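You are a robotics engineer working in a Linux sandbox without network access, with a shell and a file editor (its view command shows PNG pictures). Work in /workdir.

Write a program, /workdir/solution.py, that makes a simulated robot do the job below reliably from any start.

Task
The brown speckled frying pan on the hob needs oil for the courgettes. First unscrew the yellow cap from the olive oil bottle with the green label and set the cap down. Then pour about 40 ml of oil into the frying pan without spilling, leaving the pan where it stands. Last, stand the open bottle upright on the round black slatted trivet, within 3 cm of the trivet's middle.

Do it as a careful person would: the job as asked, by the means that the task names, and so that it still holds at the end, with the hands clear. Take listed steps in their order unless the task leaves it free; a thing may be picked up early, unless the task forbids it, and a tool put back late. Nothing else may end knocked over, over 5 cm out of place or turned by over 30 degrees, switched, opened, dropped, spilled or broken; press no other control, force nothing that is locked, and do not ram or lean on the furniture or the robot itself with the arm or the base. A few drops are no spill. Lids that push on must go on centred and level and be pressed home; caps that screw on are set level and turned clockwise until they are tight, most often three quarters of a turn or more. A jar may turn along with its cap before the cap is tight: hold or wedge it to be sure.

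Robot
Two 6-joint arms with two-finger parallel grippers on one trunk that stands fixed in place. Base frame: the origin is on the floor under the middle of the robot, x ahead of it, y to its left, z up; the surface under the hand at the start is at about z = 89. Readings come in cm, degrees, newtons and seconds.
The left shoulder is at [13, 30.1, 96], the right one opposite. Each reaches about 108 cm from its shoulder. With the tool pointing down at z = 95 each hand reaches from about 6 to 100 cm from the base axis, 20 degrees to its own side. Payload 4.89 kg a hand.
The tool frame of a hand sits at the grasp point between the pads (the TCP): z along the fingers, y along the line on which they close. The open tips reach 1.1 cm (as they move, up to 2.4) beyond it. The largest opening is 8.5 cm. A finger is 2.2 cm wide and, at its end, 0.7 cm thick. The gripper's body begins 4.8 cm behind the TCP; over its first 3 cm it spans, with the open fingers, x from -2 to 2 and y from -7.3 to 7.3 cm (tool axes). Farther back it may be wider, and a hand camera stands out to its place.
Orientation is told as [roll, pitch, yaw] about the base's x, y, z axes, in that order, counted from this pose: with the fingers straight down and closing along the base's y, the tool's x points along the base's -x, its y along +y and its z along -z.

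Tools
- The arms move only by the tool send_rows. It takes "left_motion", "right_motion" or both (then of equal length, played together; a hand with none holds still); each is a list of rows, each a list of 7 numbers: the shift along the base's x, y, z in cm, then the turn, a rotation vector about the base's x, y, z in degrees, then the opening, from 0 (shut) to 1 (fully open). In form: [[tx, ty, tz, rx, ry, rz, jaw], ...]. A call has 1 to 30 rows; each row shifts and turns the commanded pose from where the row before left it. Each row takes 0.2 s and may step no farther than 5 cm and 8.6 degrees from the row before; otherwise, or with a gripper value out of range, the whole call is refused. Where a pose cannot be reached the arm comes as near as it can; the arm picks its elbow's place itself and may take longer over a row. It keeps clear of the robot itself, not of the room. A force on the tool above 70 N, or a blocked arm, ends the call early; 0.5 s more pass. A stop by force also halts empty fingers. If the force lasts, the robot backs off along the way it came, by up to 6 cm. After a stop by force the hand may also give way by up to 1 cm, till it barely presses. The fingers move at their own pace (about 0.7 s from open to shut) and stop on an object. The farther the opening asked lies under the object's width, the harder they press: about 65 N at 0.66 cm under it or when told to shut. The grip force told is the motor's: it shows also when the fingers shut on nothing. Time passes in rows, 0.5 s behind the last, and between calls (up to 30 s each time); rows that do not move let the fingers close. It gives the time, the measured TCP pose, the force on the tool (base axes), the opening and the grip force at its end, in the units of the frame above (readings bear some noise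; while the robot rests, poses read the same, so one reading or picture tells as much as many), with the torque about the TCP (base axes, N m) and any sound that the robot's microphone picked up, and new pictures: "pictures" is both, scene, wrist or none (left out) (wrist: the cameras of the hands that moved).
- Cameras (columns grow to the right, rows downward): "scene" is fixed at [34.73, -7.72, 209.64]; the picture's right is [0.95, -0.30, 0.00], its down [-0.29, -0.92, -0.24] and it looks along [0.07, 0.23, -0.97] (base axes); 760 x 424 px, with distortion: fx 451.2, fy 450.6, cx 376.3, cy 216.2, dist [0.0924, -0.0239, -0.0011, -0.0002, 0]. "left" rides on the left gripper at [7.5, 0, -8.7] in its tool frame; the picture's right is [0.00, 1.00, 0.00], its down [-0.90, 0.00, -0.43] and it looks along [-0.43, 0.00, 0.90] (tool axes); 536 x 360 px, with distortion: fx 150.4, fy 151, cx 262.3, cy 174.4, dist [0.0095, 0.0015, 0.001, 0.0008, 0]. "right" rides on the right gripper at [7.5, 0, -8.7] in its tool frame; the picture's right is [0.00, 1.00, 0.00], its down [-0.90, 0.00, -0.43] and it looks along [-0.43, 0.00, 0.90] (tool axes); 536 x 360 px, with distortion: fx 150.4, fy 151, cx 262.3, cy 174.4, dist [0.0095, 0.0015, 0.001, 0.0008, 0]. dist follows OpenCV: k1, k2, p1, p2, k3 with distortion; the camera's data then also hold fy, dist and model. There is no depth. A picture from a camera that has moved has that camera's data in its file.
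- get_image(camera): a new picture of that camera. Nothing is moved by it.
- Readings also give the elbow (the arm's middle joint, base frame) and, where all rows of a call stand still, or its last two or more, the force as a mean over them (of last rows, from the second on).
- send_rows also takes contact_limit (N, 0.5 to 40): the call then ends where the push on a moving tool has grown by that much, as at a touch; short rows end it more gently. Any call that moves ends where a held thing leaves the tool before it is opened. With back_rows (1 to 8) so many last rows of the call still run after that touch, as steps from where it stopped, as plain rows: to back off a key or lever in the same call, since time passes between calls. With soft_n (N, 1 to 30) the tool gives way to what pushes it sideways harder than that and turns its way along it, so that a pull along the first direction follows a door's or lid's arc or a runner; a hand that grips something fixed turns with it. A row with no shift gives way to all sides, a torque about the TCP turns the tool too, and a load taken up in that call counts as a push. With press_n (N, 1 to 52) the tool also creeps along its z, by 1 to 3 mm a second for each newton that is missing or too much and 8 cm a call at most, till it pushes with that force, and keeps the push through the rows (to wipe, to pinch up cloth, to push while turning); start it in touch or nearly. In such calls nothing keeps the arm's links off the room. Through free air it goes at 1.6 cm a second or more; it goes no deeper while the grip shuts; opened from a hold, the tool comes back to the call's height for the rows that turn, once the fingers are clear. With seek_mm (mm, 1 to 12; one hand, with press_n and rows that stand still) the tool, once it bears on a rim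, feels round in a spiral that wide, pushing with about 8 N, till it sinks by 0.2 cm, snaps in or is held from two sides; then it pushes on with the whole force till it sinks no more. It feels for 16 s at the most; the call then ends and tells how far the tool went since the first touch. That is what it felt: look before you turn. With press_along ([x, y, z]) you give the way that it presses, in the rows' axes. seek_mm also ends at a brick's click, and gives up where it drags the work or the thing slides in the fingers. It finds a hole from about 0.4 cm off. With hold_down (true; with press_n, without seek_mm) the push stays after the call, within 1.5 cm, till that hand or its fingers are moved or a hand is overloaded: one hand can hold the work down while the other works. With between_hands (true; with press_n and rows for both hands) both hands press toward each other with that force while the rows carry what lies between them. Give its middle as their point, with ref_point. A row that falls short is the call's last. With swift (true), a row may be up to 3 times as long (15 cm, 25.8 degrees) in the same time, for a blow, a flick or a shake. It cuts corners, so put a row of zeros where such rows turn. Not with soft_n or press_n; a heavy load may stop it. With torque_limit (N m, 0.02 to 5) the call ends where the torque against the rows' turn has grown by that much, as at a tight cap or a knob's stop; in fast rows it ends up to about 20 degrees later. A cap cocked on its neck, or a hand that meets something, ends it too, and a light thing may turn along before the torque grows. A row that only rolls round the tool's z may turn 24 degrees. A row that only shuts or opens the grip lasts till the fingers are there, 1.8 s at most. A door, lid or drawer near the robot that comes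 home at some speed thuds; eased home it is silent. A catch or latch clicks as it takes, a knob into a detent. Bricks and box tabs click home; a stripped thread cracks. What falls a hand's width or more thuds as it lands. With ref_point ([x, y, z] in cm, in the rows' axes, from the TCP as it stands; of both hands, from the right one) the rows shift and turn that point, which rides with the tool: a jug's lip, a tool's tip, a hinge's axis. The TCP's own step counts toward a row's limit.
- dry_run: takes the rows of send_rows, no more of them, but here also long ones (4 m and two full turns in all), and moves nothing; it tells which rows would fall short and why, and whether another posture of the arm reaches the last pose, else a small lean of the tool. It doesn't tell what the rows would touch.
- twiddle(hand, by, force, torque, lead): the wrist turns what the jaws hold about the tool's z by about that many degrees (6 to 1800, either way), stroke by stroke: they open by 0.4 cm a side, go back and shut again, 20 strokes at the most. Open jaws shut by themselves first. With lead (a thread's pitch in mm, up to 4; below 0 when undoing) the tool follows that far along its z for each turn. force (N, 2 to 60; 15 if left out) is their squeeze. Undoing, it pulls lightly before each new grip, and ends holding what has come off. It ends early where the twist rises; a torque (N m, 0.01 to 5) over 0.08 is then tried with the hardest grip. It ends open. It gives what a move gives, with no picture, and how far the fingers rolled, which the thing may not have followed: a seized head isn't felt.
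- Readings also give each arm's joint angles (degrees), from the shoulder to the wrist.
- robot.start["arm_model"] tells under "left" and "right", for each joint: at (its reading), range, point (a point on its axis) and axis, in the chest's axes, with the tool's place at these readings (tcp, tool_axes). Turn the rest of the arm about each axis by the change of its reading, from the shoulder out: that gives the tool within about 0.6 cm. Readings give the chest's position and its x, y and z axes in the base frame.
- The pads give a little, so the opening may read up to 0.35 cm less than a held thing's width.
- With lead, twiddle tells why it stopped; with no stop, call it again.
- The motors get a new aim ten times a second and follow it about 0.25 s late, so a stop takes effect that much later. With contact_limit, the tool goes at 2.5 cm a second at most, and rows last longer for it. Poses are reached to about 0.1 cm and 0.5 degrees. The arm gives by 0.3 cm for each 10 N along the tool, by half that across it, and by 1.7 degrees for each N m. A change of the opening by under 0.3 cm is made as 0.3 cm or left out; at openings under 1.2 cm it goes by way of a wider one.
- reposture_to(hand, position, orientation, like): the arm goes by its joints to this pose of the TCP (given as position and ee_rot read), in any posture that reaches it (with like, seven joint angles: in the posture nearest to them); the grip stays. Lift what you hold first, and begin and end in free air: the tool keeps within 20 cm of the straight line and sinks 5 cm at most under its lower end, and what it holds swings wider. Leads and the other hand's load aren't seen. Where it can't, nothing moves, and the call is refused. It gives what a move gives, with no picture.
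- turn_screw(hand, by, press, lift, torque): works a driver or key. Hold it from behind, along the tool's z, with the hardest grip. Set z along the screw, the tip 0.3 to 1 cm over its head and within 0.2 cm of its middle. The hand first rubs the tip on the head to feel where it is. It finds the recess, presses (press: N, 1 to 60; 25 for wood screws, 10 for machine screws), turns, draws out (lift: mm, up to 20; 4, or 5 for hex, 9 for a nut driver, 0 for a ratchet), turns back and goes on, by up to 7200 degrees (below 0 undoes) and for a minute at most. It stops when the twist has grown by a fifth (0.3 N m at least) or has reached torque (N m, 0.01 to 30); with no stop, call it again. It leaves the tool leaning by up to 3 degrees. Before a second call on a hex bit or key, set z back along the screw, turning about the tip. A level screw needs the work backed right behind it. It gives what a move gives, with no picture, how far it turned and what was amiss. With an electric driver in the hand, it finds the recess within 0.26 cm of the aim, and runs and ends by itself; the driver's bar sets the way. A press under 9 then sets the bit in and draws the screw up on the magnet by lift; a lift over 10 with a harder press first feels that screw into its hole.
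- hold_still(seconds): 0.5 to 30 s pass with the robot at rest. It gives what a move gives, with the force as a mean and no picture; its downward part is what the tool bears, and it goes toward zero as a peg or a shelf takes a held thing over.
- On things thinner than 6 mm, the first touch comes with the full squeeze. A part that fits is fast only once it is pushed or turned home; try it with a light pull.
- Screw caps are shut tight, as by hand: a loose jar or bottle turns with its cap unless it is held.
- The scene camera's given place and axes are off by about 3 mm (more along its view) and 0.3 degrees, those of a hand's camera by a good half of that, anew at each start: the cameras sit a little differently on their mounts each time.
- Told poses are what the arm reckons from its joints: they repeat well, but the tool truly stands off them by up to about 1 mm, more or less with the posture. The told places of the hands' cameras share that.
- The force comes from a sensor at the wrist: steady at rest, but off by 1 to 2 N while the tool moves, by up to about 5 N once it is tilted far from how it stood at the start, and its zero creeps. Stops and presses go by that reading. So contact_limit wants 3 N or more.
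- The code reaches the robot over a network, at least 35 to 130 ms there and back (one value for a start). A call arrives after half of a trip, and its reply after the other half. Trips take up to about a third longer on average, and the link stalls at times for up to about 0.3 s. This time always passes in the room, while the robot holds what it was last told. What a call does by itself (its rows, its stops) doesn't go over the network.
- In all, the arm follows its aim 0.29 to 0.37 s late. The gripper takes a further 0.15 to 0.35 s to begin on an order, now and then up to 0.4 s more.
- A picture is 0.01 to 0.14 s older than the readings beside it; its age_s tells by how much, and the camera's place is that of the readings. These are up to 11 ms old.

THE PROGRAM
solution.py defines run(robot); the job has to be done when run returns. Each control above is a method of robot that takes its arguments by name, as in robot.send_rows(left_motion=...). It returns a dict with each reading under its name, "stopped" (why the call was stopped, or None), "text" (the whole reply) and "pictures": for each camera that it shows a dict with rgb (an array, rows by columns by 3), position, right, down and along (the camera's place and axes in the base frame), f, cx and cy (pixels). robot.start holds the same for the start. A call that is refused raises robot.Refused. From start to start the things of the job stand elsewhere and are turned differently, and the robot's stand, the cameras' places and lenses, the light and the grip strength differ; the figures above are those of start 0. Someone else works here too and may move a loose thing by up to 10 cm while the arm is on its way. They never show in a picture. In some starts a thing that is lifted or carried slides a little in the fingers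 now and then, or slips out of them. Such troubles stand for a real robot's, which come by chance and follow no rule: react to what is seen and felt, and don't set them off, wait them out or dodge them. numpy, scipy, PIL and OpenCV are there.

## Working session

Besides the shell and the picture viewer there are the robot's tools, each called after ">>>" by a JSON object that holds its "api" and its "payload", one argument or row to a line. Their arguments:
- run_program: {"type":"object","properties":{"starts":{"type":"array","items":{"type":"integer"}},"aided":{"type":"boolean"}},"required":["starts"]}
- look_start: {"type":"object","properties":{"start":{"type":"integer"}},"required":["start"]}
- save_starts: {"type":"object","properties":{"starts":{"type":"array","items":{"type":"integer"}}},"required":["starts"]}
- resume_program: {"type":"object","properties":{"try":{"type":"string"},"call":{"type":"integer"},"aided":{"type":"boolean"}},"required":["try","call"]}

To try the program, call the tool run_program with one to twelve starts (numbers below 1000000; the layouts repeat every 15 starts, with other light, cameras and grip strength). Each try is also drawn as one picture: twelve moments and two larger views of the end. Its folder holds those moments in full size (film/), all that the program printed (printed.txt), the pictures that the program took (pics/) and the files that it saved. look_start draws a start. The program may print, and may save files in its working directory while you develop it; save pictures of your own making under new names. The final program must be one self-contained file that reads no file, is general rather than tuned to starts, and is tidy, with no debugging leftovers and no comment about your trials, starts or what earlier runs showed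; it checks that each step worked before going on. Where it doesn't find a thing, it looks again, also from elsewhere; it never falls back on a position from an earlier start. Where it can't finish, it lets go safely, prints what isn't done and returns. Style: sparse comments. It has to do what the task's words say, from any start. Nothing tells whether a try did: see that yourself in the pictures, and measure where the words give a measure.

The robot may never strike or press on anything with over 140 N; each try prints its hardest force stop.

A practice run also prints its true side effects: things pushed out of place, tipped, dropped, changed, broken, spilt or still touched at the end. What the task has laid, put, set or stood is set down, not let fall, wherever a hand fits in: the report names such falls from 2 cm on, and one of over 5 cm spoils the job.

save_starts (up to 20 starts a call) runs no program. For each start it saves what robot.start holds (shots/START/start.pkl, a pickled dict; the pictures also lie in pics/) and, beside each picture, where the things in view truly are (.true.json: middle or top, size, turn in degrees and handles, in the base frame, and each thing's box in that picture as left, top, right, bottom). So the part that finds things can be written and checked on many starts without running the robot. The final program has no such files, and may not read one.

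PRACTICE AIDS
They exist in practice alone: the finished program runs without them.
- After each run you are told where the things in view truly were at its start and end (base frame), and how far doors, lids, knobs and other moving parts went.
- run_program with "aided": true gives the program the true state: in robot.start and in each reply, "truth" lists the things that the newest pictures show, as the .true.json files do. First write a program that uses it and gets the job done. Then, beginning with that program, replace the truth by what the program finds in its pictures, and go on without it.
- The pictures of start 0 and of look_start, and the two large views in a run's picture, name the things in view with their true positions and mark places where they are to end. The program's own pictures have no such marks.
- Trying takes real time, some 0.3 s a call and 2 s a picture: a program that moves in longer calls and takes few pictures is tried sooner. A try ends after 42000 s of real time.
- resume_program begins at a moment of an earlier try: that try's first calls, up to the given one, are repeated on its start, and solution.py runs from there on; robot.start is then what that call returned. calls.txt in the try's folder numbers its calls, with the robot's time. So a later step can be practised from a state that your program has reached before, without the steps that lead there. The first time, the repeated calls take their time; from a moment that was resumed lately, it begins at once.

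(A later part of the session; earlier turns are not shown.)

View /tmp/m0.png

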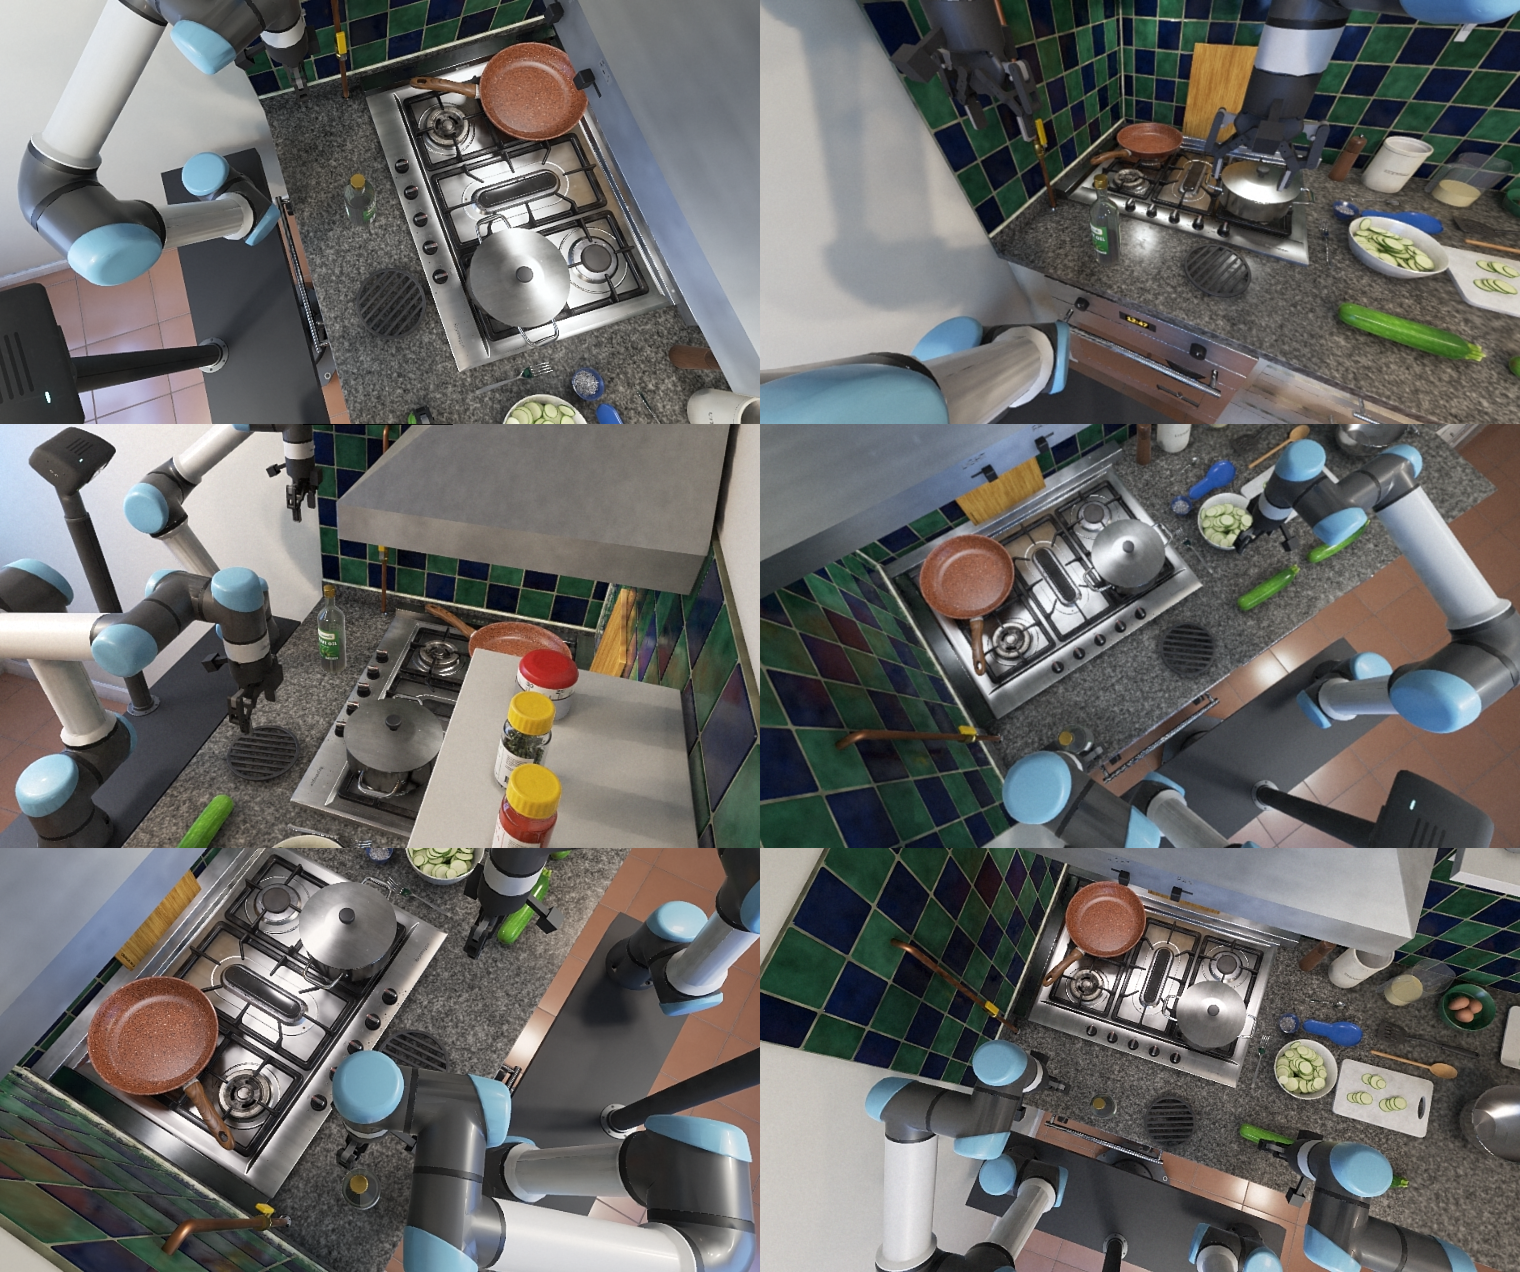

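View /tmp/m1.png

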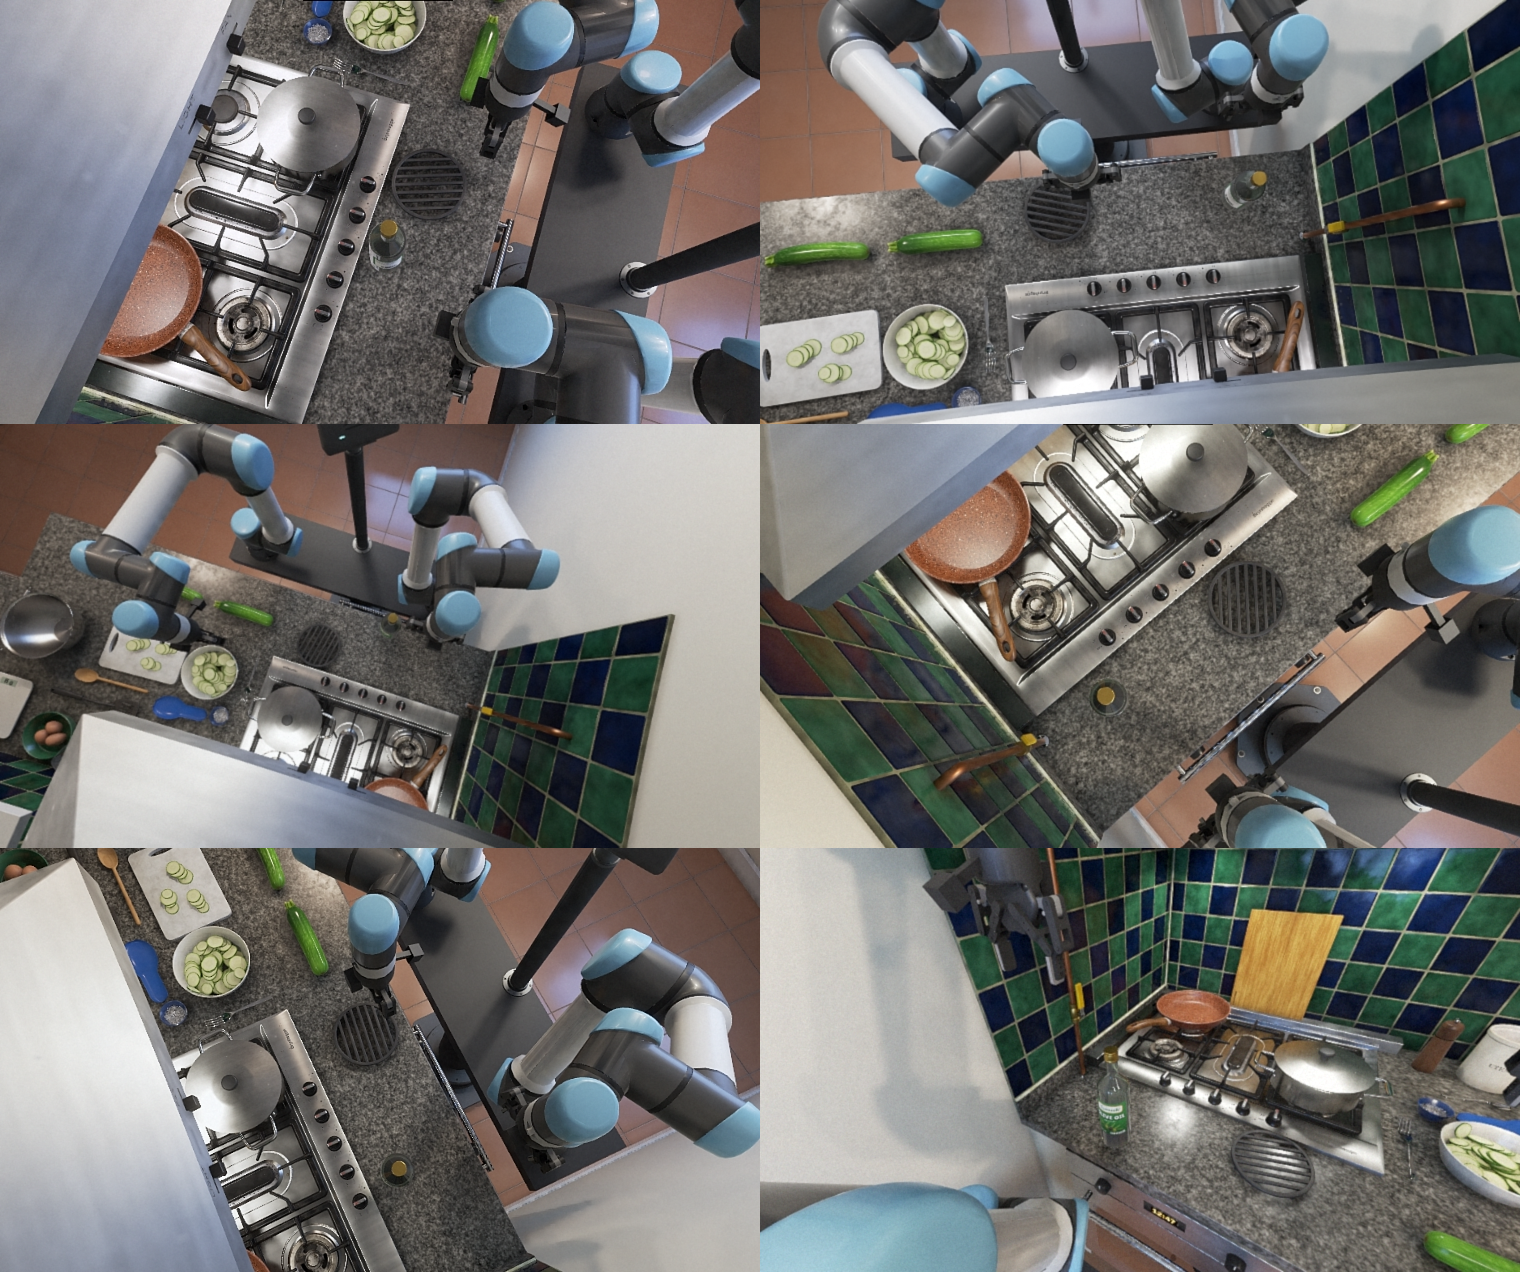

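View /tmp/m2.png

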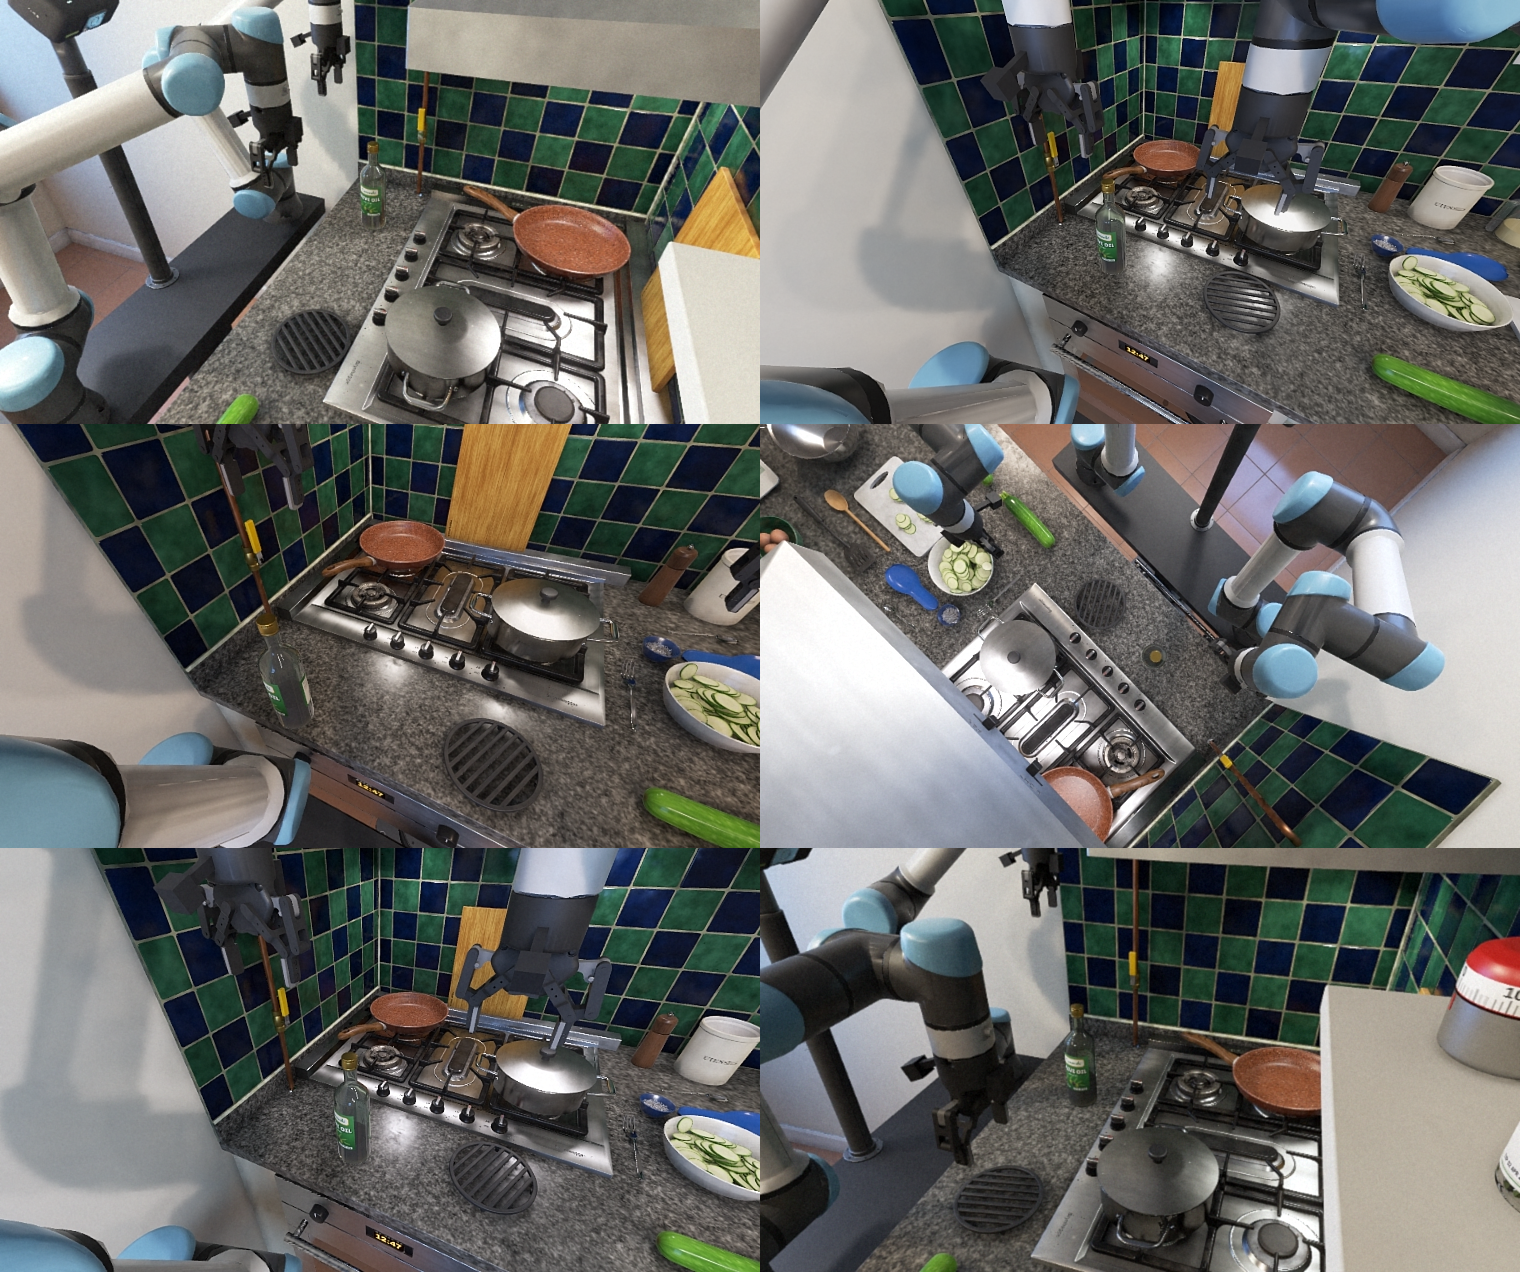

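```bash
cd /workdir; python3 -c "
from PIL import Image
import json
W=Image.new('RGB',(1500,800))
for k,i in enumerate([1,11,12,13,14,16]):
    im=Image.open(f'shots/{i}/pics/000_scene.png')
    t=[t for t in json.load(open(f'shots/{i}/pics/000_scene.true.json'))['things'] if t['name']=='olive oil bottle'][0]
    b=t['box']; cx=(b[0]+b[2])//2; cy=(b[1]+b[3])//2
    c=im.crop((cx-25,cy-80,cx+25,cy+80)).resize((250,800),Image.LANCZOS)
    W.paste(c,(k*250,0))
W.save('/tmp/b.png')
W=Image.new('RGB',(536*3,360*4))
for k,i in enumerate([1,2,4,6,8,14]):
    for j,c in enumerate(['left','right']):
        im=Image.open(f'shots/{i}/pics/000_{c}.png')
        W.paste(im,((k%3)*536,((k//3)*2+j)*360))
W.save('/tmp/w.png')
"
```

```text
(no output)
```

View /tmp/b.png

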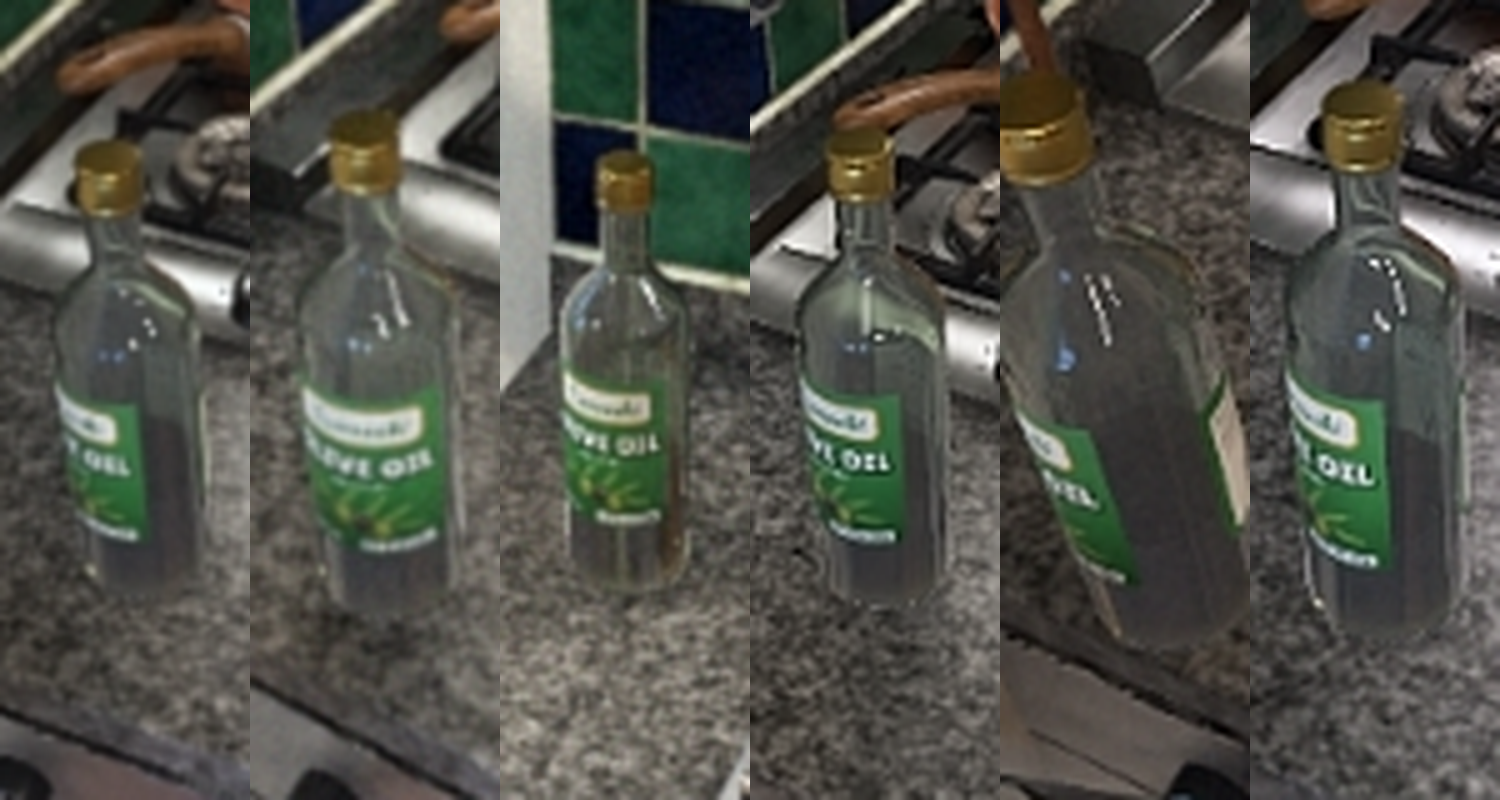

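View /tmp/w.png

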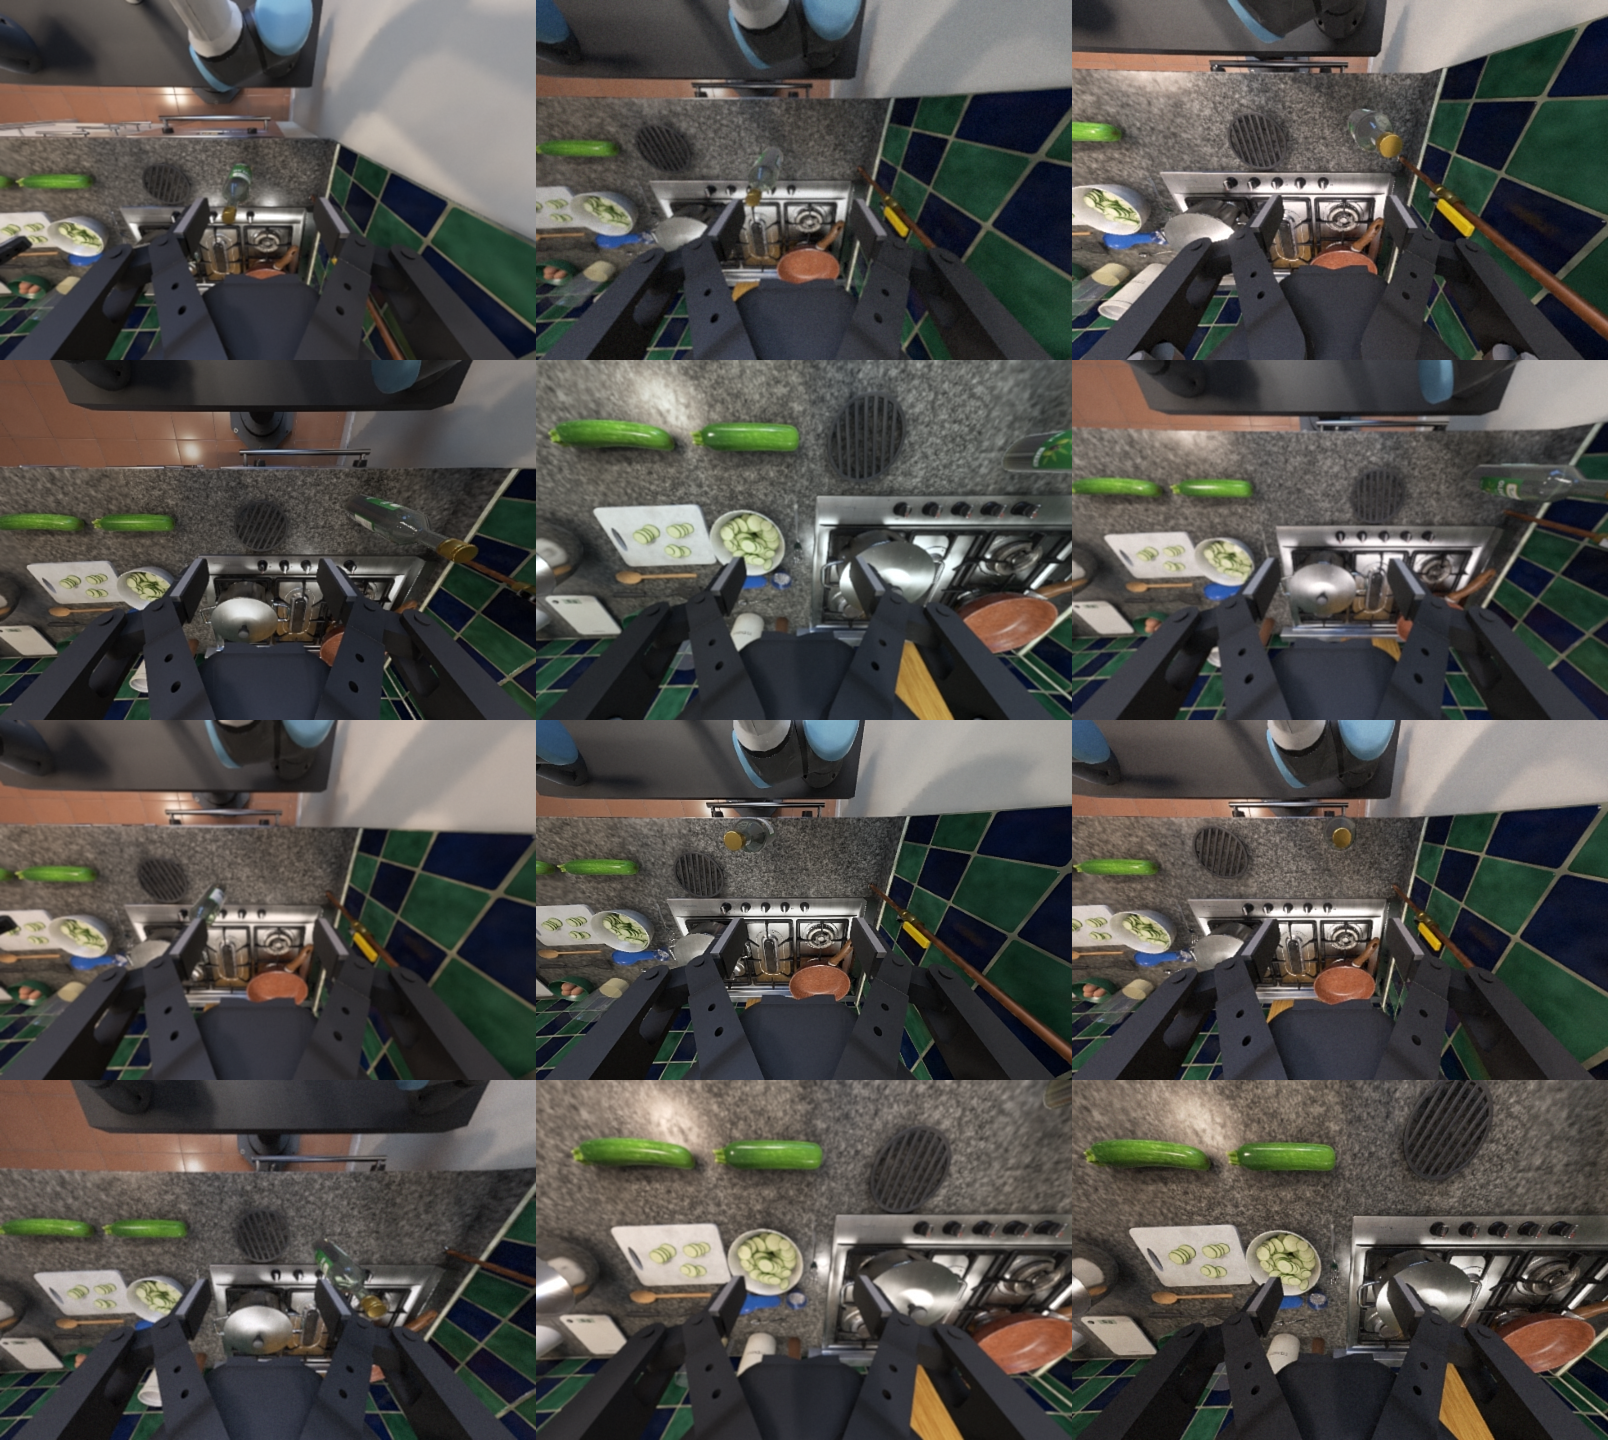

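```bash
mkdir -p /workdir/dev && cd /workdir/dev && cat > cam.py <<'EOF'
import numpy as np, cv2, pickle, json
def load(i):
    s=pickle.load(open(f'/workdir/shots/{i}/start.pkl','rb'))
    T={}
    for c in ['scene','left','right']:
        for t in json.load(open(f'/workdir/shots/{i}/pics/000_{c}.true.json'))['things']:
            T.setdefault(t['name'],t)
    return s,T
def shift(T):
    return np.array([T['frying pan']['centre'][0]-85.6,T['frying pan']['centre'][1]-43.0,0])
def axes(p): return np.array([p['right'],p['down'],p['along']],float)
def project(p,P):
    q=(np.asarray(P,float)-np.asarray(p['position']))@axes(p).T
    z=np.maximum(q[...,2],1e-3)
    x,y=q[...,0]/z,q[...,1]/z
    k1,k2,p1,p2,k3=p['dist']
    r2=x*x+y*y
    g=1+k1*r2+k2*r2**2+k3*r2**3
    u=x*g+2*p1*x*y+p2*(r2+2*x*x); v=y*g+p1*(r2+2*y*y)+2*p2*x*y
    out=np.stack([p['f']*u+p['cx'],p['fy']*v+p['cy']],-1)
    out[(q[...,2]<1)|(r2>6)]=-1e4
    return out
def ray(p,uv):
    K=np.array([[p['f'],0,p['cx']],[0,p['fy'],p['cy']],[0,0,1]])
    n=cv2.undistortPoints(np.asarray(uv,float).reshape(-1,1,2),K,np.asarray(p['dist'],float)).reshape(-1,2)
    d=np.c_[n,np.ones(len(n))]@axes(p)
    return d/np.linalg.norm(d,axis=1,keepdims=True)
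def onplane(p,uv,z):
    d=ray(p,uv); o=np.asarray(p['position'])
    return o+d*((z-o[2])/d[:,2:3])
def tri(obs):
    A=np.zeros((3,3));b=np.zeros(3)
    for o,d in obs:
        M=np.eye(3)-np.outer(d,d);A+=M;b+=M@o
    X=np.linalg.solve(A,b)
    return X,[np.linalg.norm(np.cross(X-o,d)) for o,d in obs]
def ortho(p,z,x0,x1,y0,y1,res):
    xs=np.arange(x1,x0,-res);ys=np.arange(y1,y0,-res)
    X,Y=np.meshgrid(xs,ys,indexing='ij')
    uv=project(p,np.stack([X,Y,np.full_like(X,z)],-1)).astype(np.float32)
    return cv2.remap(p['rgb'],uv[...,0],uv[...,1],cv2.INTER_CUBIC)
def loadpic(path):
    p=json.load(open(path+'.json')); p['rgb']=cv2.imread(path+'.png')[...,::-1].copy()
    for k in('position','right','down','along','dist'): p[k]=np.array(p[k],float)
    return p
EOF
python3 -c "
from cam import *
ims=[]
for i in [0,3]:
    s,T=load(i); d=shift(T)
    im=ortho(s['pictures']['scene'],89,0+d[0],125+d[0],-45+d[1],70+d[1],0.15).copy()
    for x in range(0,125,10):
        r=int((125-x)/0.15); cv2.line(im,(0,r),(im.shape[1],r),(255,255,0),1); cv2.putText(im,str(x),(0,r-2),0,0.5,(255,255,0))
    for y in range(-40,70,10):
        c=int((70-y)/0.15); cv2.line(im,(c,0),(c,im.shape[0]),(255,255,0),1); cv2.putText(im,str(y),(c+2,12),0,0.5,(255,255,0))
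    ims.append(im)
cv2.imwrite('/tmp/o.png',np.hstack(ims)[...,::-1])
"
```

```text
(no output)
```

View /tmp/o.png

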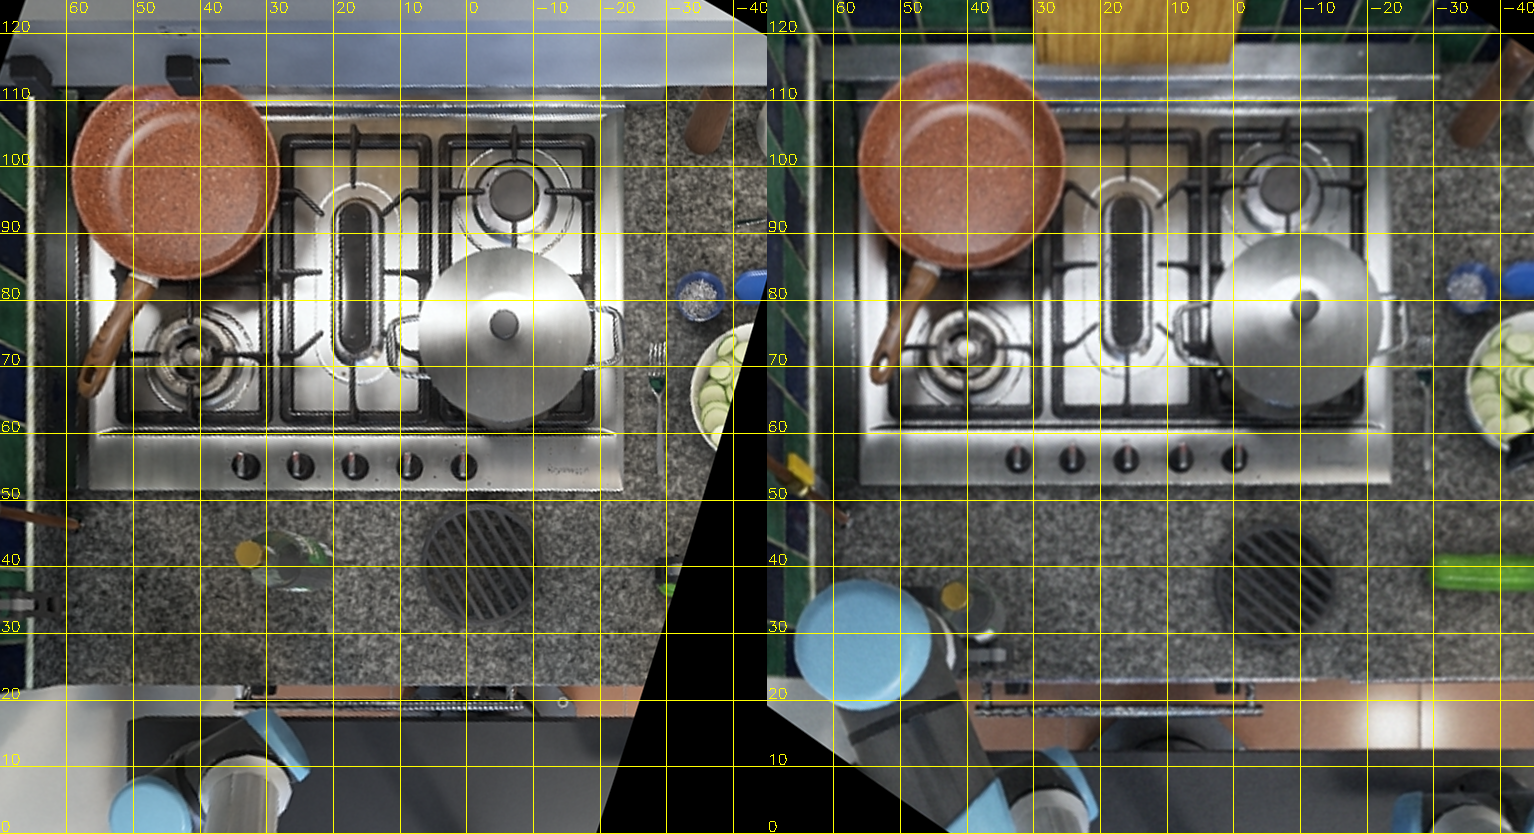

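```bash
cd /workdir/dev && python3 -c "
from cam import *
def ob(i,uv):
    s,T=load(i);p=s['pictures']['scene'];return (p['position']-shift(T),ray(p,[uv])[0])
print('hood front right bottom',tri([ob(2,(337,116)),ob(12,(407,68))]))
print('hood front right top',tri([ob(2,(338,82)),ob(12,(407,10)),ob(8,(82,712-424))]))
print('pot knob top',tri([ob(0,(524,274)),ob(12,(442,313)),ob(17,(1157-760,1155-848)),ob(14,(549,594-424))]))
print('pot lid edge', onplane(load(0)[0]['pictures']['scene'],[(470,276),(570,276)],104))
print('pipe top',tri([ob(3,(838-760,741-424)),ob(7,(1464-760,204))]))
for i in (4,):
    print(load(i)[1]['steel lid'])
"
cat > kin.py <<'EOF'
import numpy as np, pickle
from scipy.spatial.transform import Rotation as Rot
S=pickle.load(open('/workdir/shots/0/start.pkl','rb'))
for h in ('left','right'):
    m=S['arm_model'][h]; P=np.array(m['point']);A=np.array(m['axis'])
    print(h,np.linalg.norm(np.diff(P,axis=0),axis=1), np.linalg.norm(P[-1]-m['tcp']))
    d=P[3]-P[1]; print(np.linalg.norm(d-A[1]*(d@A[1])), d@A[1]); d=P[4]-P[3]; print(np.linalg.norm(d-A[1]*(d@A[1])),d@A[1]); d=P[5]-P[0];print(d@A[1])
EOF
python3 kin.py
```

```text
hood front right bottom (array([ 68.75537573, -27.57816659, 161.60399807]), [np.float64(0.16566344193498275), np.float64(0.16566344193499077)])
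hood front right top (array([ 67.13110211, -23.93155786, 165.18807923]), [np.float64(0.3025876800853878), np.float64(0.41250168581491975), np.float64(0.6103134427713429)])
pot knob top (array([ 71.12475537,  -6.34034049, 105.55525732]), [np.float64(0.6497756097551479), np.float64(0.6769436014766032), np.float64(0.6308053753942159), np.float64(0.5108496115579599)])
pot lid edge [[ 59.18087357  -2.62130523 104.        ]
 [ 80.92183151  -9.32842035 104.        ]]
pipe top (array([ 47.04699217,  60.4653495 , 151.55058083]), [np.float64(0.1624779972021927), np.float64(0.16247799720218464)])
{'name': 'steel lid', 'centre': [71.3, -0.8, 103.8], 'size': [23.2, 23.2, 5.0], 'yaw': -90.0, 'tilt': 0, 'foot_top_z': [101.3, 106.2], 'handles': [[71.3, -0.8, 105.7]], 'box': [298, 33, 397, 121]}
left [13.80067027  0.         44.47348086 39.20038138 12.69790534 14.14107492] 14.2
42.49975655711792 13.102452000000001
39.20038121847563 -0.003510999999999126
-13.400642000000001
right [13.80092751  0.         44.47091746 39.20244125 12.7008858  14.14273312] 14.210007037295936
42.49699373896504 -13.101832000000002
39.20244116242269 0.002627999999999706
13.401835000000002
```

```bash
cd /workdir/dev && cat > kin.py <<'EOF'
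import numpy as np, pickle
from scipy.spatial.transform import Rotation as Rot
S=pickle.load(open('/workdir/shots/0/start.pkl','rb'))
CH=np.array([0,0,96.])
R0=np.diag([-1.,1,-1])
def rv(v): return Rot.from_rotvec(np.radians(v)).as_matrix()
def fk(h,q,full=False):
    m=S['arm_model'][h]; R=np.eye(3); t=np.zeros(3); pts=[];axs=[]
    for j in range(7):
        a=np.array(m['axis'][j],float); p=np.array(m['point'][j],float)
        pts.append(R@p+t+CH); axs.append(R@a)
        if not a.any(): continue
        Rj=rv(a/np.linalg.norm(a)*(q[j]-m['at'][j]))
        t=t+R@(p-Rj@p); R=R@Rj
    P=R@np.array(m['tcp'])+t+CH; T=R@np.array(m['tool_axes']).T
    return (P,T,np.array(pts),np.array(axs)) if full else (P,T)
def ik(h,P,T,q0,it=60):
    q=np.array(q0,float); idx=[0,1,3,4,5,6]
    for _ in range(it):
        p,t,pts,axs=fk(h,q,True)
        e=np.r_[np.asarray(P)-p,30*Rot.from_matrix(T@t.T).as_rotvec()]
        if np.linalg.norm(e)<1e-3: break
        J=np.array([np.r_[np.cross(axs[j],p-pts[j]),30*axs[j]] for j in idx]).T
        d=np.degrees(J.T@np.linalg.solve(J@J.T+0.5*np.eye(6),e))
        q[idx]+=d/max(1,np.abs(d).max()/15)
    rng=np.array(S['arm_model'][h]['range'])
    ok=np.linalg.norm(e)<0.05 and (q>=rng[:,0]-1e-6).all() and (q<=rng[:,1]+1e-6).all()
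    return q,ok
def capsules(h,q):
    P,T,p,a=fk(h,q,True)
    inn=(p[1]-p[0])/13.8
    el=p[3]+inn*13.1
    w2=(p[6]-T[:,2]*10-p[5])/10
    wc=p[5]+w2*10
    return {'base':(p[0]-[0,0,16],p[0]+[0,0,1],6.5),'sh':(p[0],p[1]+inn*1.5,6.5),'upper':(p[1],el,5.5),'elbow':(el+inn*1.5,p[3]+inn*0.5,6.3),'fore':(p[3],p[4],4.2),
     'w1':(p[4]-inn*1.5,p[5],4.2),'w2':(p[5]-w2*2,wc,4.2),'w3':(wc-T[:,2]*2,P-T[:,2]*9,4.2),
     'jaw':(P-T[:,2]*5+T[:,1]*5.3,P-T[:,2]*5-T[:,1]*5.3,2.3),'tipa':(P-T[:,2]*4+T[:,1]*5,P+T[:,1]*4.7,1.1),'tipb':(P-T[:,2]*4-T[:,1]*5,P-T[:,1]*4.7,1.1),'cam':(P-T[:,2]*11+T[:,0]*4,P-T[:,2]*10+T[:,0]*8,2.8)}
def segd(a,b):
    t=np.linspace(0,1,15)[:,None]
    A=a[0]+(a[1]-a[0])*t;B=b[0]+(b[1]-b[0])*t
    return np.linalg.norm(A[:,None]-B[None],axis=2).min()-a[2]-b[2]
MAST=(np.array([-3.,0,80]),np.array([-5.,0,150]),3.0)
HEAD=(np.array([-6.,-5,153]),np.array([-6.,5,153]),7.0)
def report(h,q):
    c=capsules(h,q)
    ymax=max((max(v[0][1],v[1][1])+v[2],k) for k,v in c.items())
    selfd=min((segd(c[a],c[b]),a,b) for a in('base','sh','upper') for b in('w2','w3','jaw','cam'))
    mast=min((min(segd(MAST,v),segd(HEAD,v)),k) for k,v in c.items())
    hood=min((max(67-max(v[0][0],v[1][0])-v[2],160-max(v[0][2],v[1][2])-v[2]),k) for k,v in c.items())
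    return f"q={np.round(q).astype(int).tolist()} ymax={ymax[0]:.0f}{ymax[1]} self={selfd[0]:.0f}{selfd[1]}-{selfd[2]} mast={mast[0]:.0f}{mast[1]} hood={hood[0]:.0f}"
def side(yaw,roll=0,pitch=0):
    return rv([0,0,yaw])@rv([0,pitch,0])@rv([roll,0,0])@np.array([[0,0,1.],[0,-1,0],[1,0,0]])
def top(yaw): return rv([0,0,yaw])@R0
def between(ql,qr):
    a=capsules('left',ql);b=capsules('right',qr)
    return min((round(segd(a[i],b[j]),1),i,j) for i in a for j in b)
QS=[35,-10,0,140,40,-90,0]
EOF
python3 -c "
from kin import *
for P in [(41,23),(41,14),(45,14),(35,10),(50,10),(41,0),(34,-4),(39,-12),(41.6,17.4),(52,2.7)]:
  for yaw in (0,-20,-40):
    out=[]
    for back in (0,10):
        T=side(yaw); q,ok=ik('left',np.r_[P,101]-back*T[:,2],T,QS)
        out.append(('ok ' if ok else 'NO ')+report('left',q))
    print(P,yaw,' | '.join(out))
"
```

```text
(41, 23) 0 ok q=[23, -17, 0, 148, 41, -113, 0] ymax=52elbow self=6sh-w3 mast=19sh hood=41 | ok q=[43, -25, 0, 152, 37, -133, 0] ymax=60elbow self=2sh-w3 mast=17w3 hood=46
(41, 23) -20 ok q=[-14, -36, 0, 156, 30, -56, 0] ymax=49w1 self=-2sh-w3 mast=14elbow hood=45 | NO q=[-21, -71, 0, 163, 2, -52, 0] ymax=48sh self=-8sh-w3 mast=14upper hood=51
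(41, 23) -40 ok q=[-41, -33, 0, 155, 32, -9, 0] ymax=53w1 self=0sh-w3 mast=6elbow hood=43 | NO q=[-104, -59, 0, 162, 13, 56, 0] ymax=52w3 self=-8sh-w3 mast=12elbow hood=36
(41, 14) 0 ok q=[42, -1, 0, 136, 45, -132, 0] ymax=48sh self=15sh-w3 mast=16w3 hood=37 | ok q=[60, -5, 0, 139, 44, -150, 0] ymax=51elbow self=13sh-w3 mast=9w3 hood=45
(41, 14) -20 ok q=[23, -14, 0, 146, 42, -93, 0] ymax=51elbow self=7sh-w3 mast=18elbow hood=40 | ok q=[26, -34, 0, 155, 31, -96, 0] ymax=58elbow self=-1sh-w3 mast=19sh hood=48
(41, 14) -40 ok q=[-3, -20, 0, 150, 39, -47, 0] ymax=48sh self=4sh-w3 mast=14elbow hood=41 | NO q=[-51, -81, 0, 160, 15, 1, 26] ymax=48sh self=-6sh-w3 mast=-4elbow hood=46
(45, 14) 0 ok q=[37, 1, 0, 134, 45, -127, 0] ymax=48sh self=17sh-w3 mast=15elbow hood=34 | ok q=[52, -4, 0, 138, 44, -142, 0] ymax=50elbow self=14sh-w3 mast=12w3 hood=42
(45, 14) -20 ok q=[19, -9, 0, 143, 43, -89, 0] ymax=49elbow self=10sh-w3 mast=16elbow hood=36 | ok q=[18, -29, 0, 154, 34, -88, 0] ymax=54elbow self=0sh-w3 mast=18sh hood=46
(45, 14) -40 ok q=[-3, -12, 0, 145, 43, -47, 0] ymax=48sh self=8sh-w3 mast=13elbow hood=37 | ok q=[-46, -50, 0, 158, 18, -4, 0] ymax=50w1 self=-4sh-w3 mast=-1elbow hood=44
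(35, 10) 0 ok q=[57, 2, 0, 132, 44, -147, 0] ymax=48sh self=18sh-w3 mast=9w3 hood=41 | ok q=[75, 2, 0, 132, 44, -165, 0] ymax=48sh self=19sh-w3 mast=3w3 hood=48
(35, 10) -20 ok q=[42, -11, 0, 144, 43, -112, 0] ymax=53elbow self=9sh-w3 mast=16w3 hood=42 | ok q=[58, -20, 0, 150, 39, -128, 0] ymax=60elbow self=4sh-w3 mast=15w3 hood=48
(35, 10) -40 ok q=[14, -23, 0, 151, 38, -64, 0] ymax=51elbow self=3sh-w3 mast=18sh hood=43 | NO q=[-17, -71, 0, 162, 1, -34, 0] ymax=48sh self=-7sh-w3 mast=15upper hood=50
(50, 10) 0 ok q=[37, 9, 0, 124, 43, -127, 0] ymax=48sh self=22upper-w2 mast=14elbow hood=29 | ok q=[49, 4, 0, 131, 44, -139, 0] ymax=48sh self=19sh-w3 mast=13w3 hood=37
(50, 10) -20 ok q=[23, 1, 0, 133, 45, -93, 0] ymax=48sh self=17sh-w3 mast=14elbow hood=31 | ok q=[25, -13, 0, 145, 42, -95, 0] ymax=51elbow self=7sh-w3 mast=18elbow hood=40
(50, 10) -40 ok q=[7, -1, 0, 136, 45, -57, 0] ymax=48sh self=15sh-w3 mast=15elbow hood=30 | ok q=[-12, -21, 0, 150, 39, -38, 0] ymax=50w1 self=4sh-w3 mast=12elbow hood=42
(41, 0) 0 ok q=[58, 16, 0, 115, 41, -148, 0] ymax=48sh self=25upper-w2 mast=11w3 hood=35 | ok q=[70, 14, 0, 117, 42, -160, 0] ymax=48sh self=25upper-w2 mast=1w3 hood=44
(41, 0) -20 ok q=[48, 7, 0, 127, 44, -118, 0] ymax=48sh self=21upper-w3 mast=14elbow hood=35 | ok q=[58, -1, 0, 135, 45, -128, 0] ymax=48sh self=16sh-w3 mast=9w3 hood=43
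(41, 0) -40 ok q=[33, 0, 0, 134, 45, -83, 0] ymax=48sh self=16sh-w3 mast=15elbow hood=33 | ok q=[28, -17, 0, 148, 41, -78, 0] ymax=53elbow self=5sh-w3 mast=19sh hood=42
(34, -4) 0 ok q=[68, 19, 0, 111, 40, -158, 0] ymax=48sh self=26upper-w2 mast=5w3 hood=41 | NO q=[81, 20, 0, 110, 40, -171, 0] ymax=48sh self=26upper-w2 mast=-3w3 hood=49
(34, -4) -20 ok q=[61, 10, 0, 124, 43, -131, 0] ymax=48sh self=23upper-w2 mast=7w3 hood=40 | ok q=[74, 5, 0, 129, 44, -144, 0] ymax=48sh self=20sh-w3 mast=2w3 hood=47
(34, -4) -40 ok q=[48, 1, 0, 133, 45, -98, 0] ymax=48sh self=17sh-w3 mast=15w3 hood=38 | ok q=[52, -12, 0, 145, 43, -102, 0] ymax=54elbow self=8sh-w3 mast=14w3 hood=45
(39, -12) 0 ok q=[67, 29, 0, 95, 34, -157, 0] ymax=48sh self=28upper-w2 mast=8elbow hood=36 | ok q=[77, 28, 0, 97, 35, -167, 0] ymax=48sh self=28upper-w2 mast=6w3 hood=45
(39, -12) -20 ok q=[61, 20, 0, 109, 39, -131, 0] ymax=48sh self=27upper-w2 mast=11w3 hood=35 | ok q=[70, 15, 0, 117, 42, -140, 0] ymax=48sh self=25upper-w2 mast=1w3 hood=44
(39, -12) -40 ok q=[50, 13, 0, 119, 42, -100, 0] ymax=48sh self=24upper-w2 mast=13elbow hood=33 | ok q=[54, 3, 0, 132, 44, -104, 0] ymax=48sh self=18sh-w3 mast=11w3 hood=40
(41.6, 17.4) 0 ok q=[36, -6, 0, 140, 44, -126, 0] ymax=50elbow self=12sh-w3 mast=18elbow hood=38 | ok q=[54, -11, 0, 144, 43, -144, 0] ymax=54elbow self=9sh-w3 mast=12w3 hood=45
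(41.6, 17.4) -20 ok q=[12, -20, 0, 149, 40, -82, 0] ymax=50elbow self=4sh-w3 mast=17elbow hood=41 | ok q=[-15, -67, 0, 159, 2, -55, 0] ymax=48sh self=-6sh-w2 mast=16upper hood=48
(41.6, 17.4) -40 ok q=[-16, -24, 0, 151, 38, -34, 0] ymax=51w1 self=3sh-w3 mast=12elbow hood=43 | NO q=[-87, -76, 0, 162, -4, 38, 0] ymax=48sh self=-8sh-w3 mast=-1elbow hood=45
(52, 2.7) 0 ok q=[44, 18, 0, 113, 40, -134, 0] ymax=48sh self=26upper-w2 mast=13elbow hood=26 | ok q=[54, 13, 0, 119, 42, -144, 0] ymax=48sh self=24upper-w2 mast=12w3 hood=35
(52, 2.7) -20 ok q=[33, 11, 0, 123, 43, -103, 0] ymax=48sh self=23upper-w2 mast=14elbow hood=27 | ok q=[38, 0, 0, 135, 45, -108, 0] ymax=48sh self=16sh-w3 mast=16elbow hood=35
(52, 2.7) -40 ok q=[19, 7, 0, 126, 44, -69, 0] ymax=48sh self=21upper-w3 mast=15elbow hood=25 | ok q=[11, -8, 0, 141, 44, -61, 0] ymax=48sh self=11sh-w3 mast=14elbow hood=35
```

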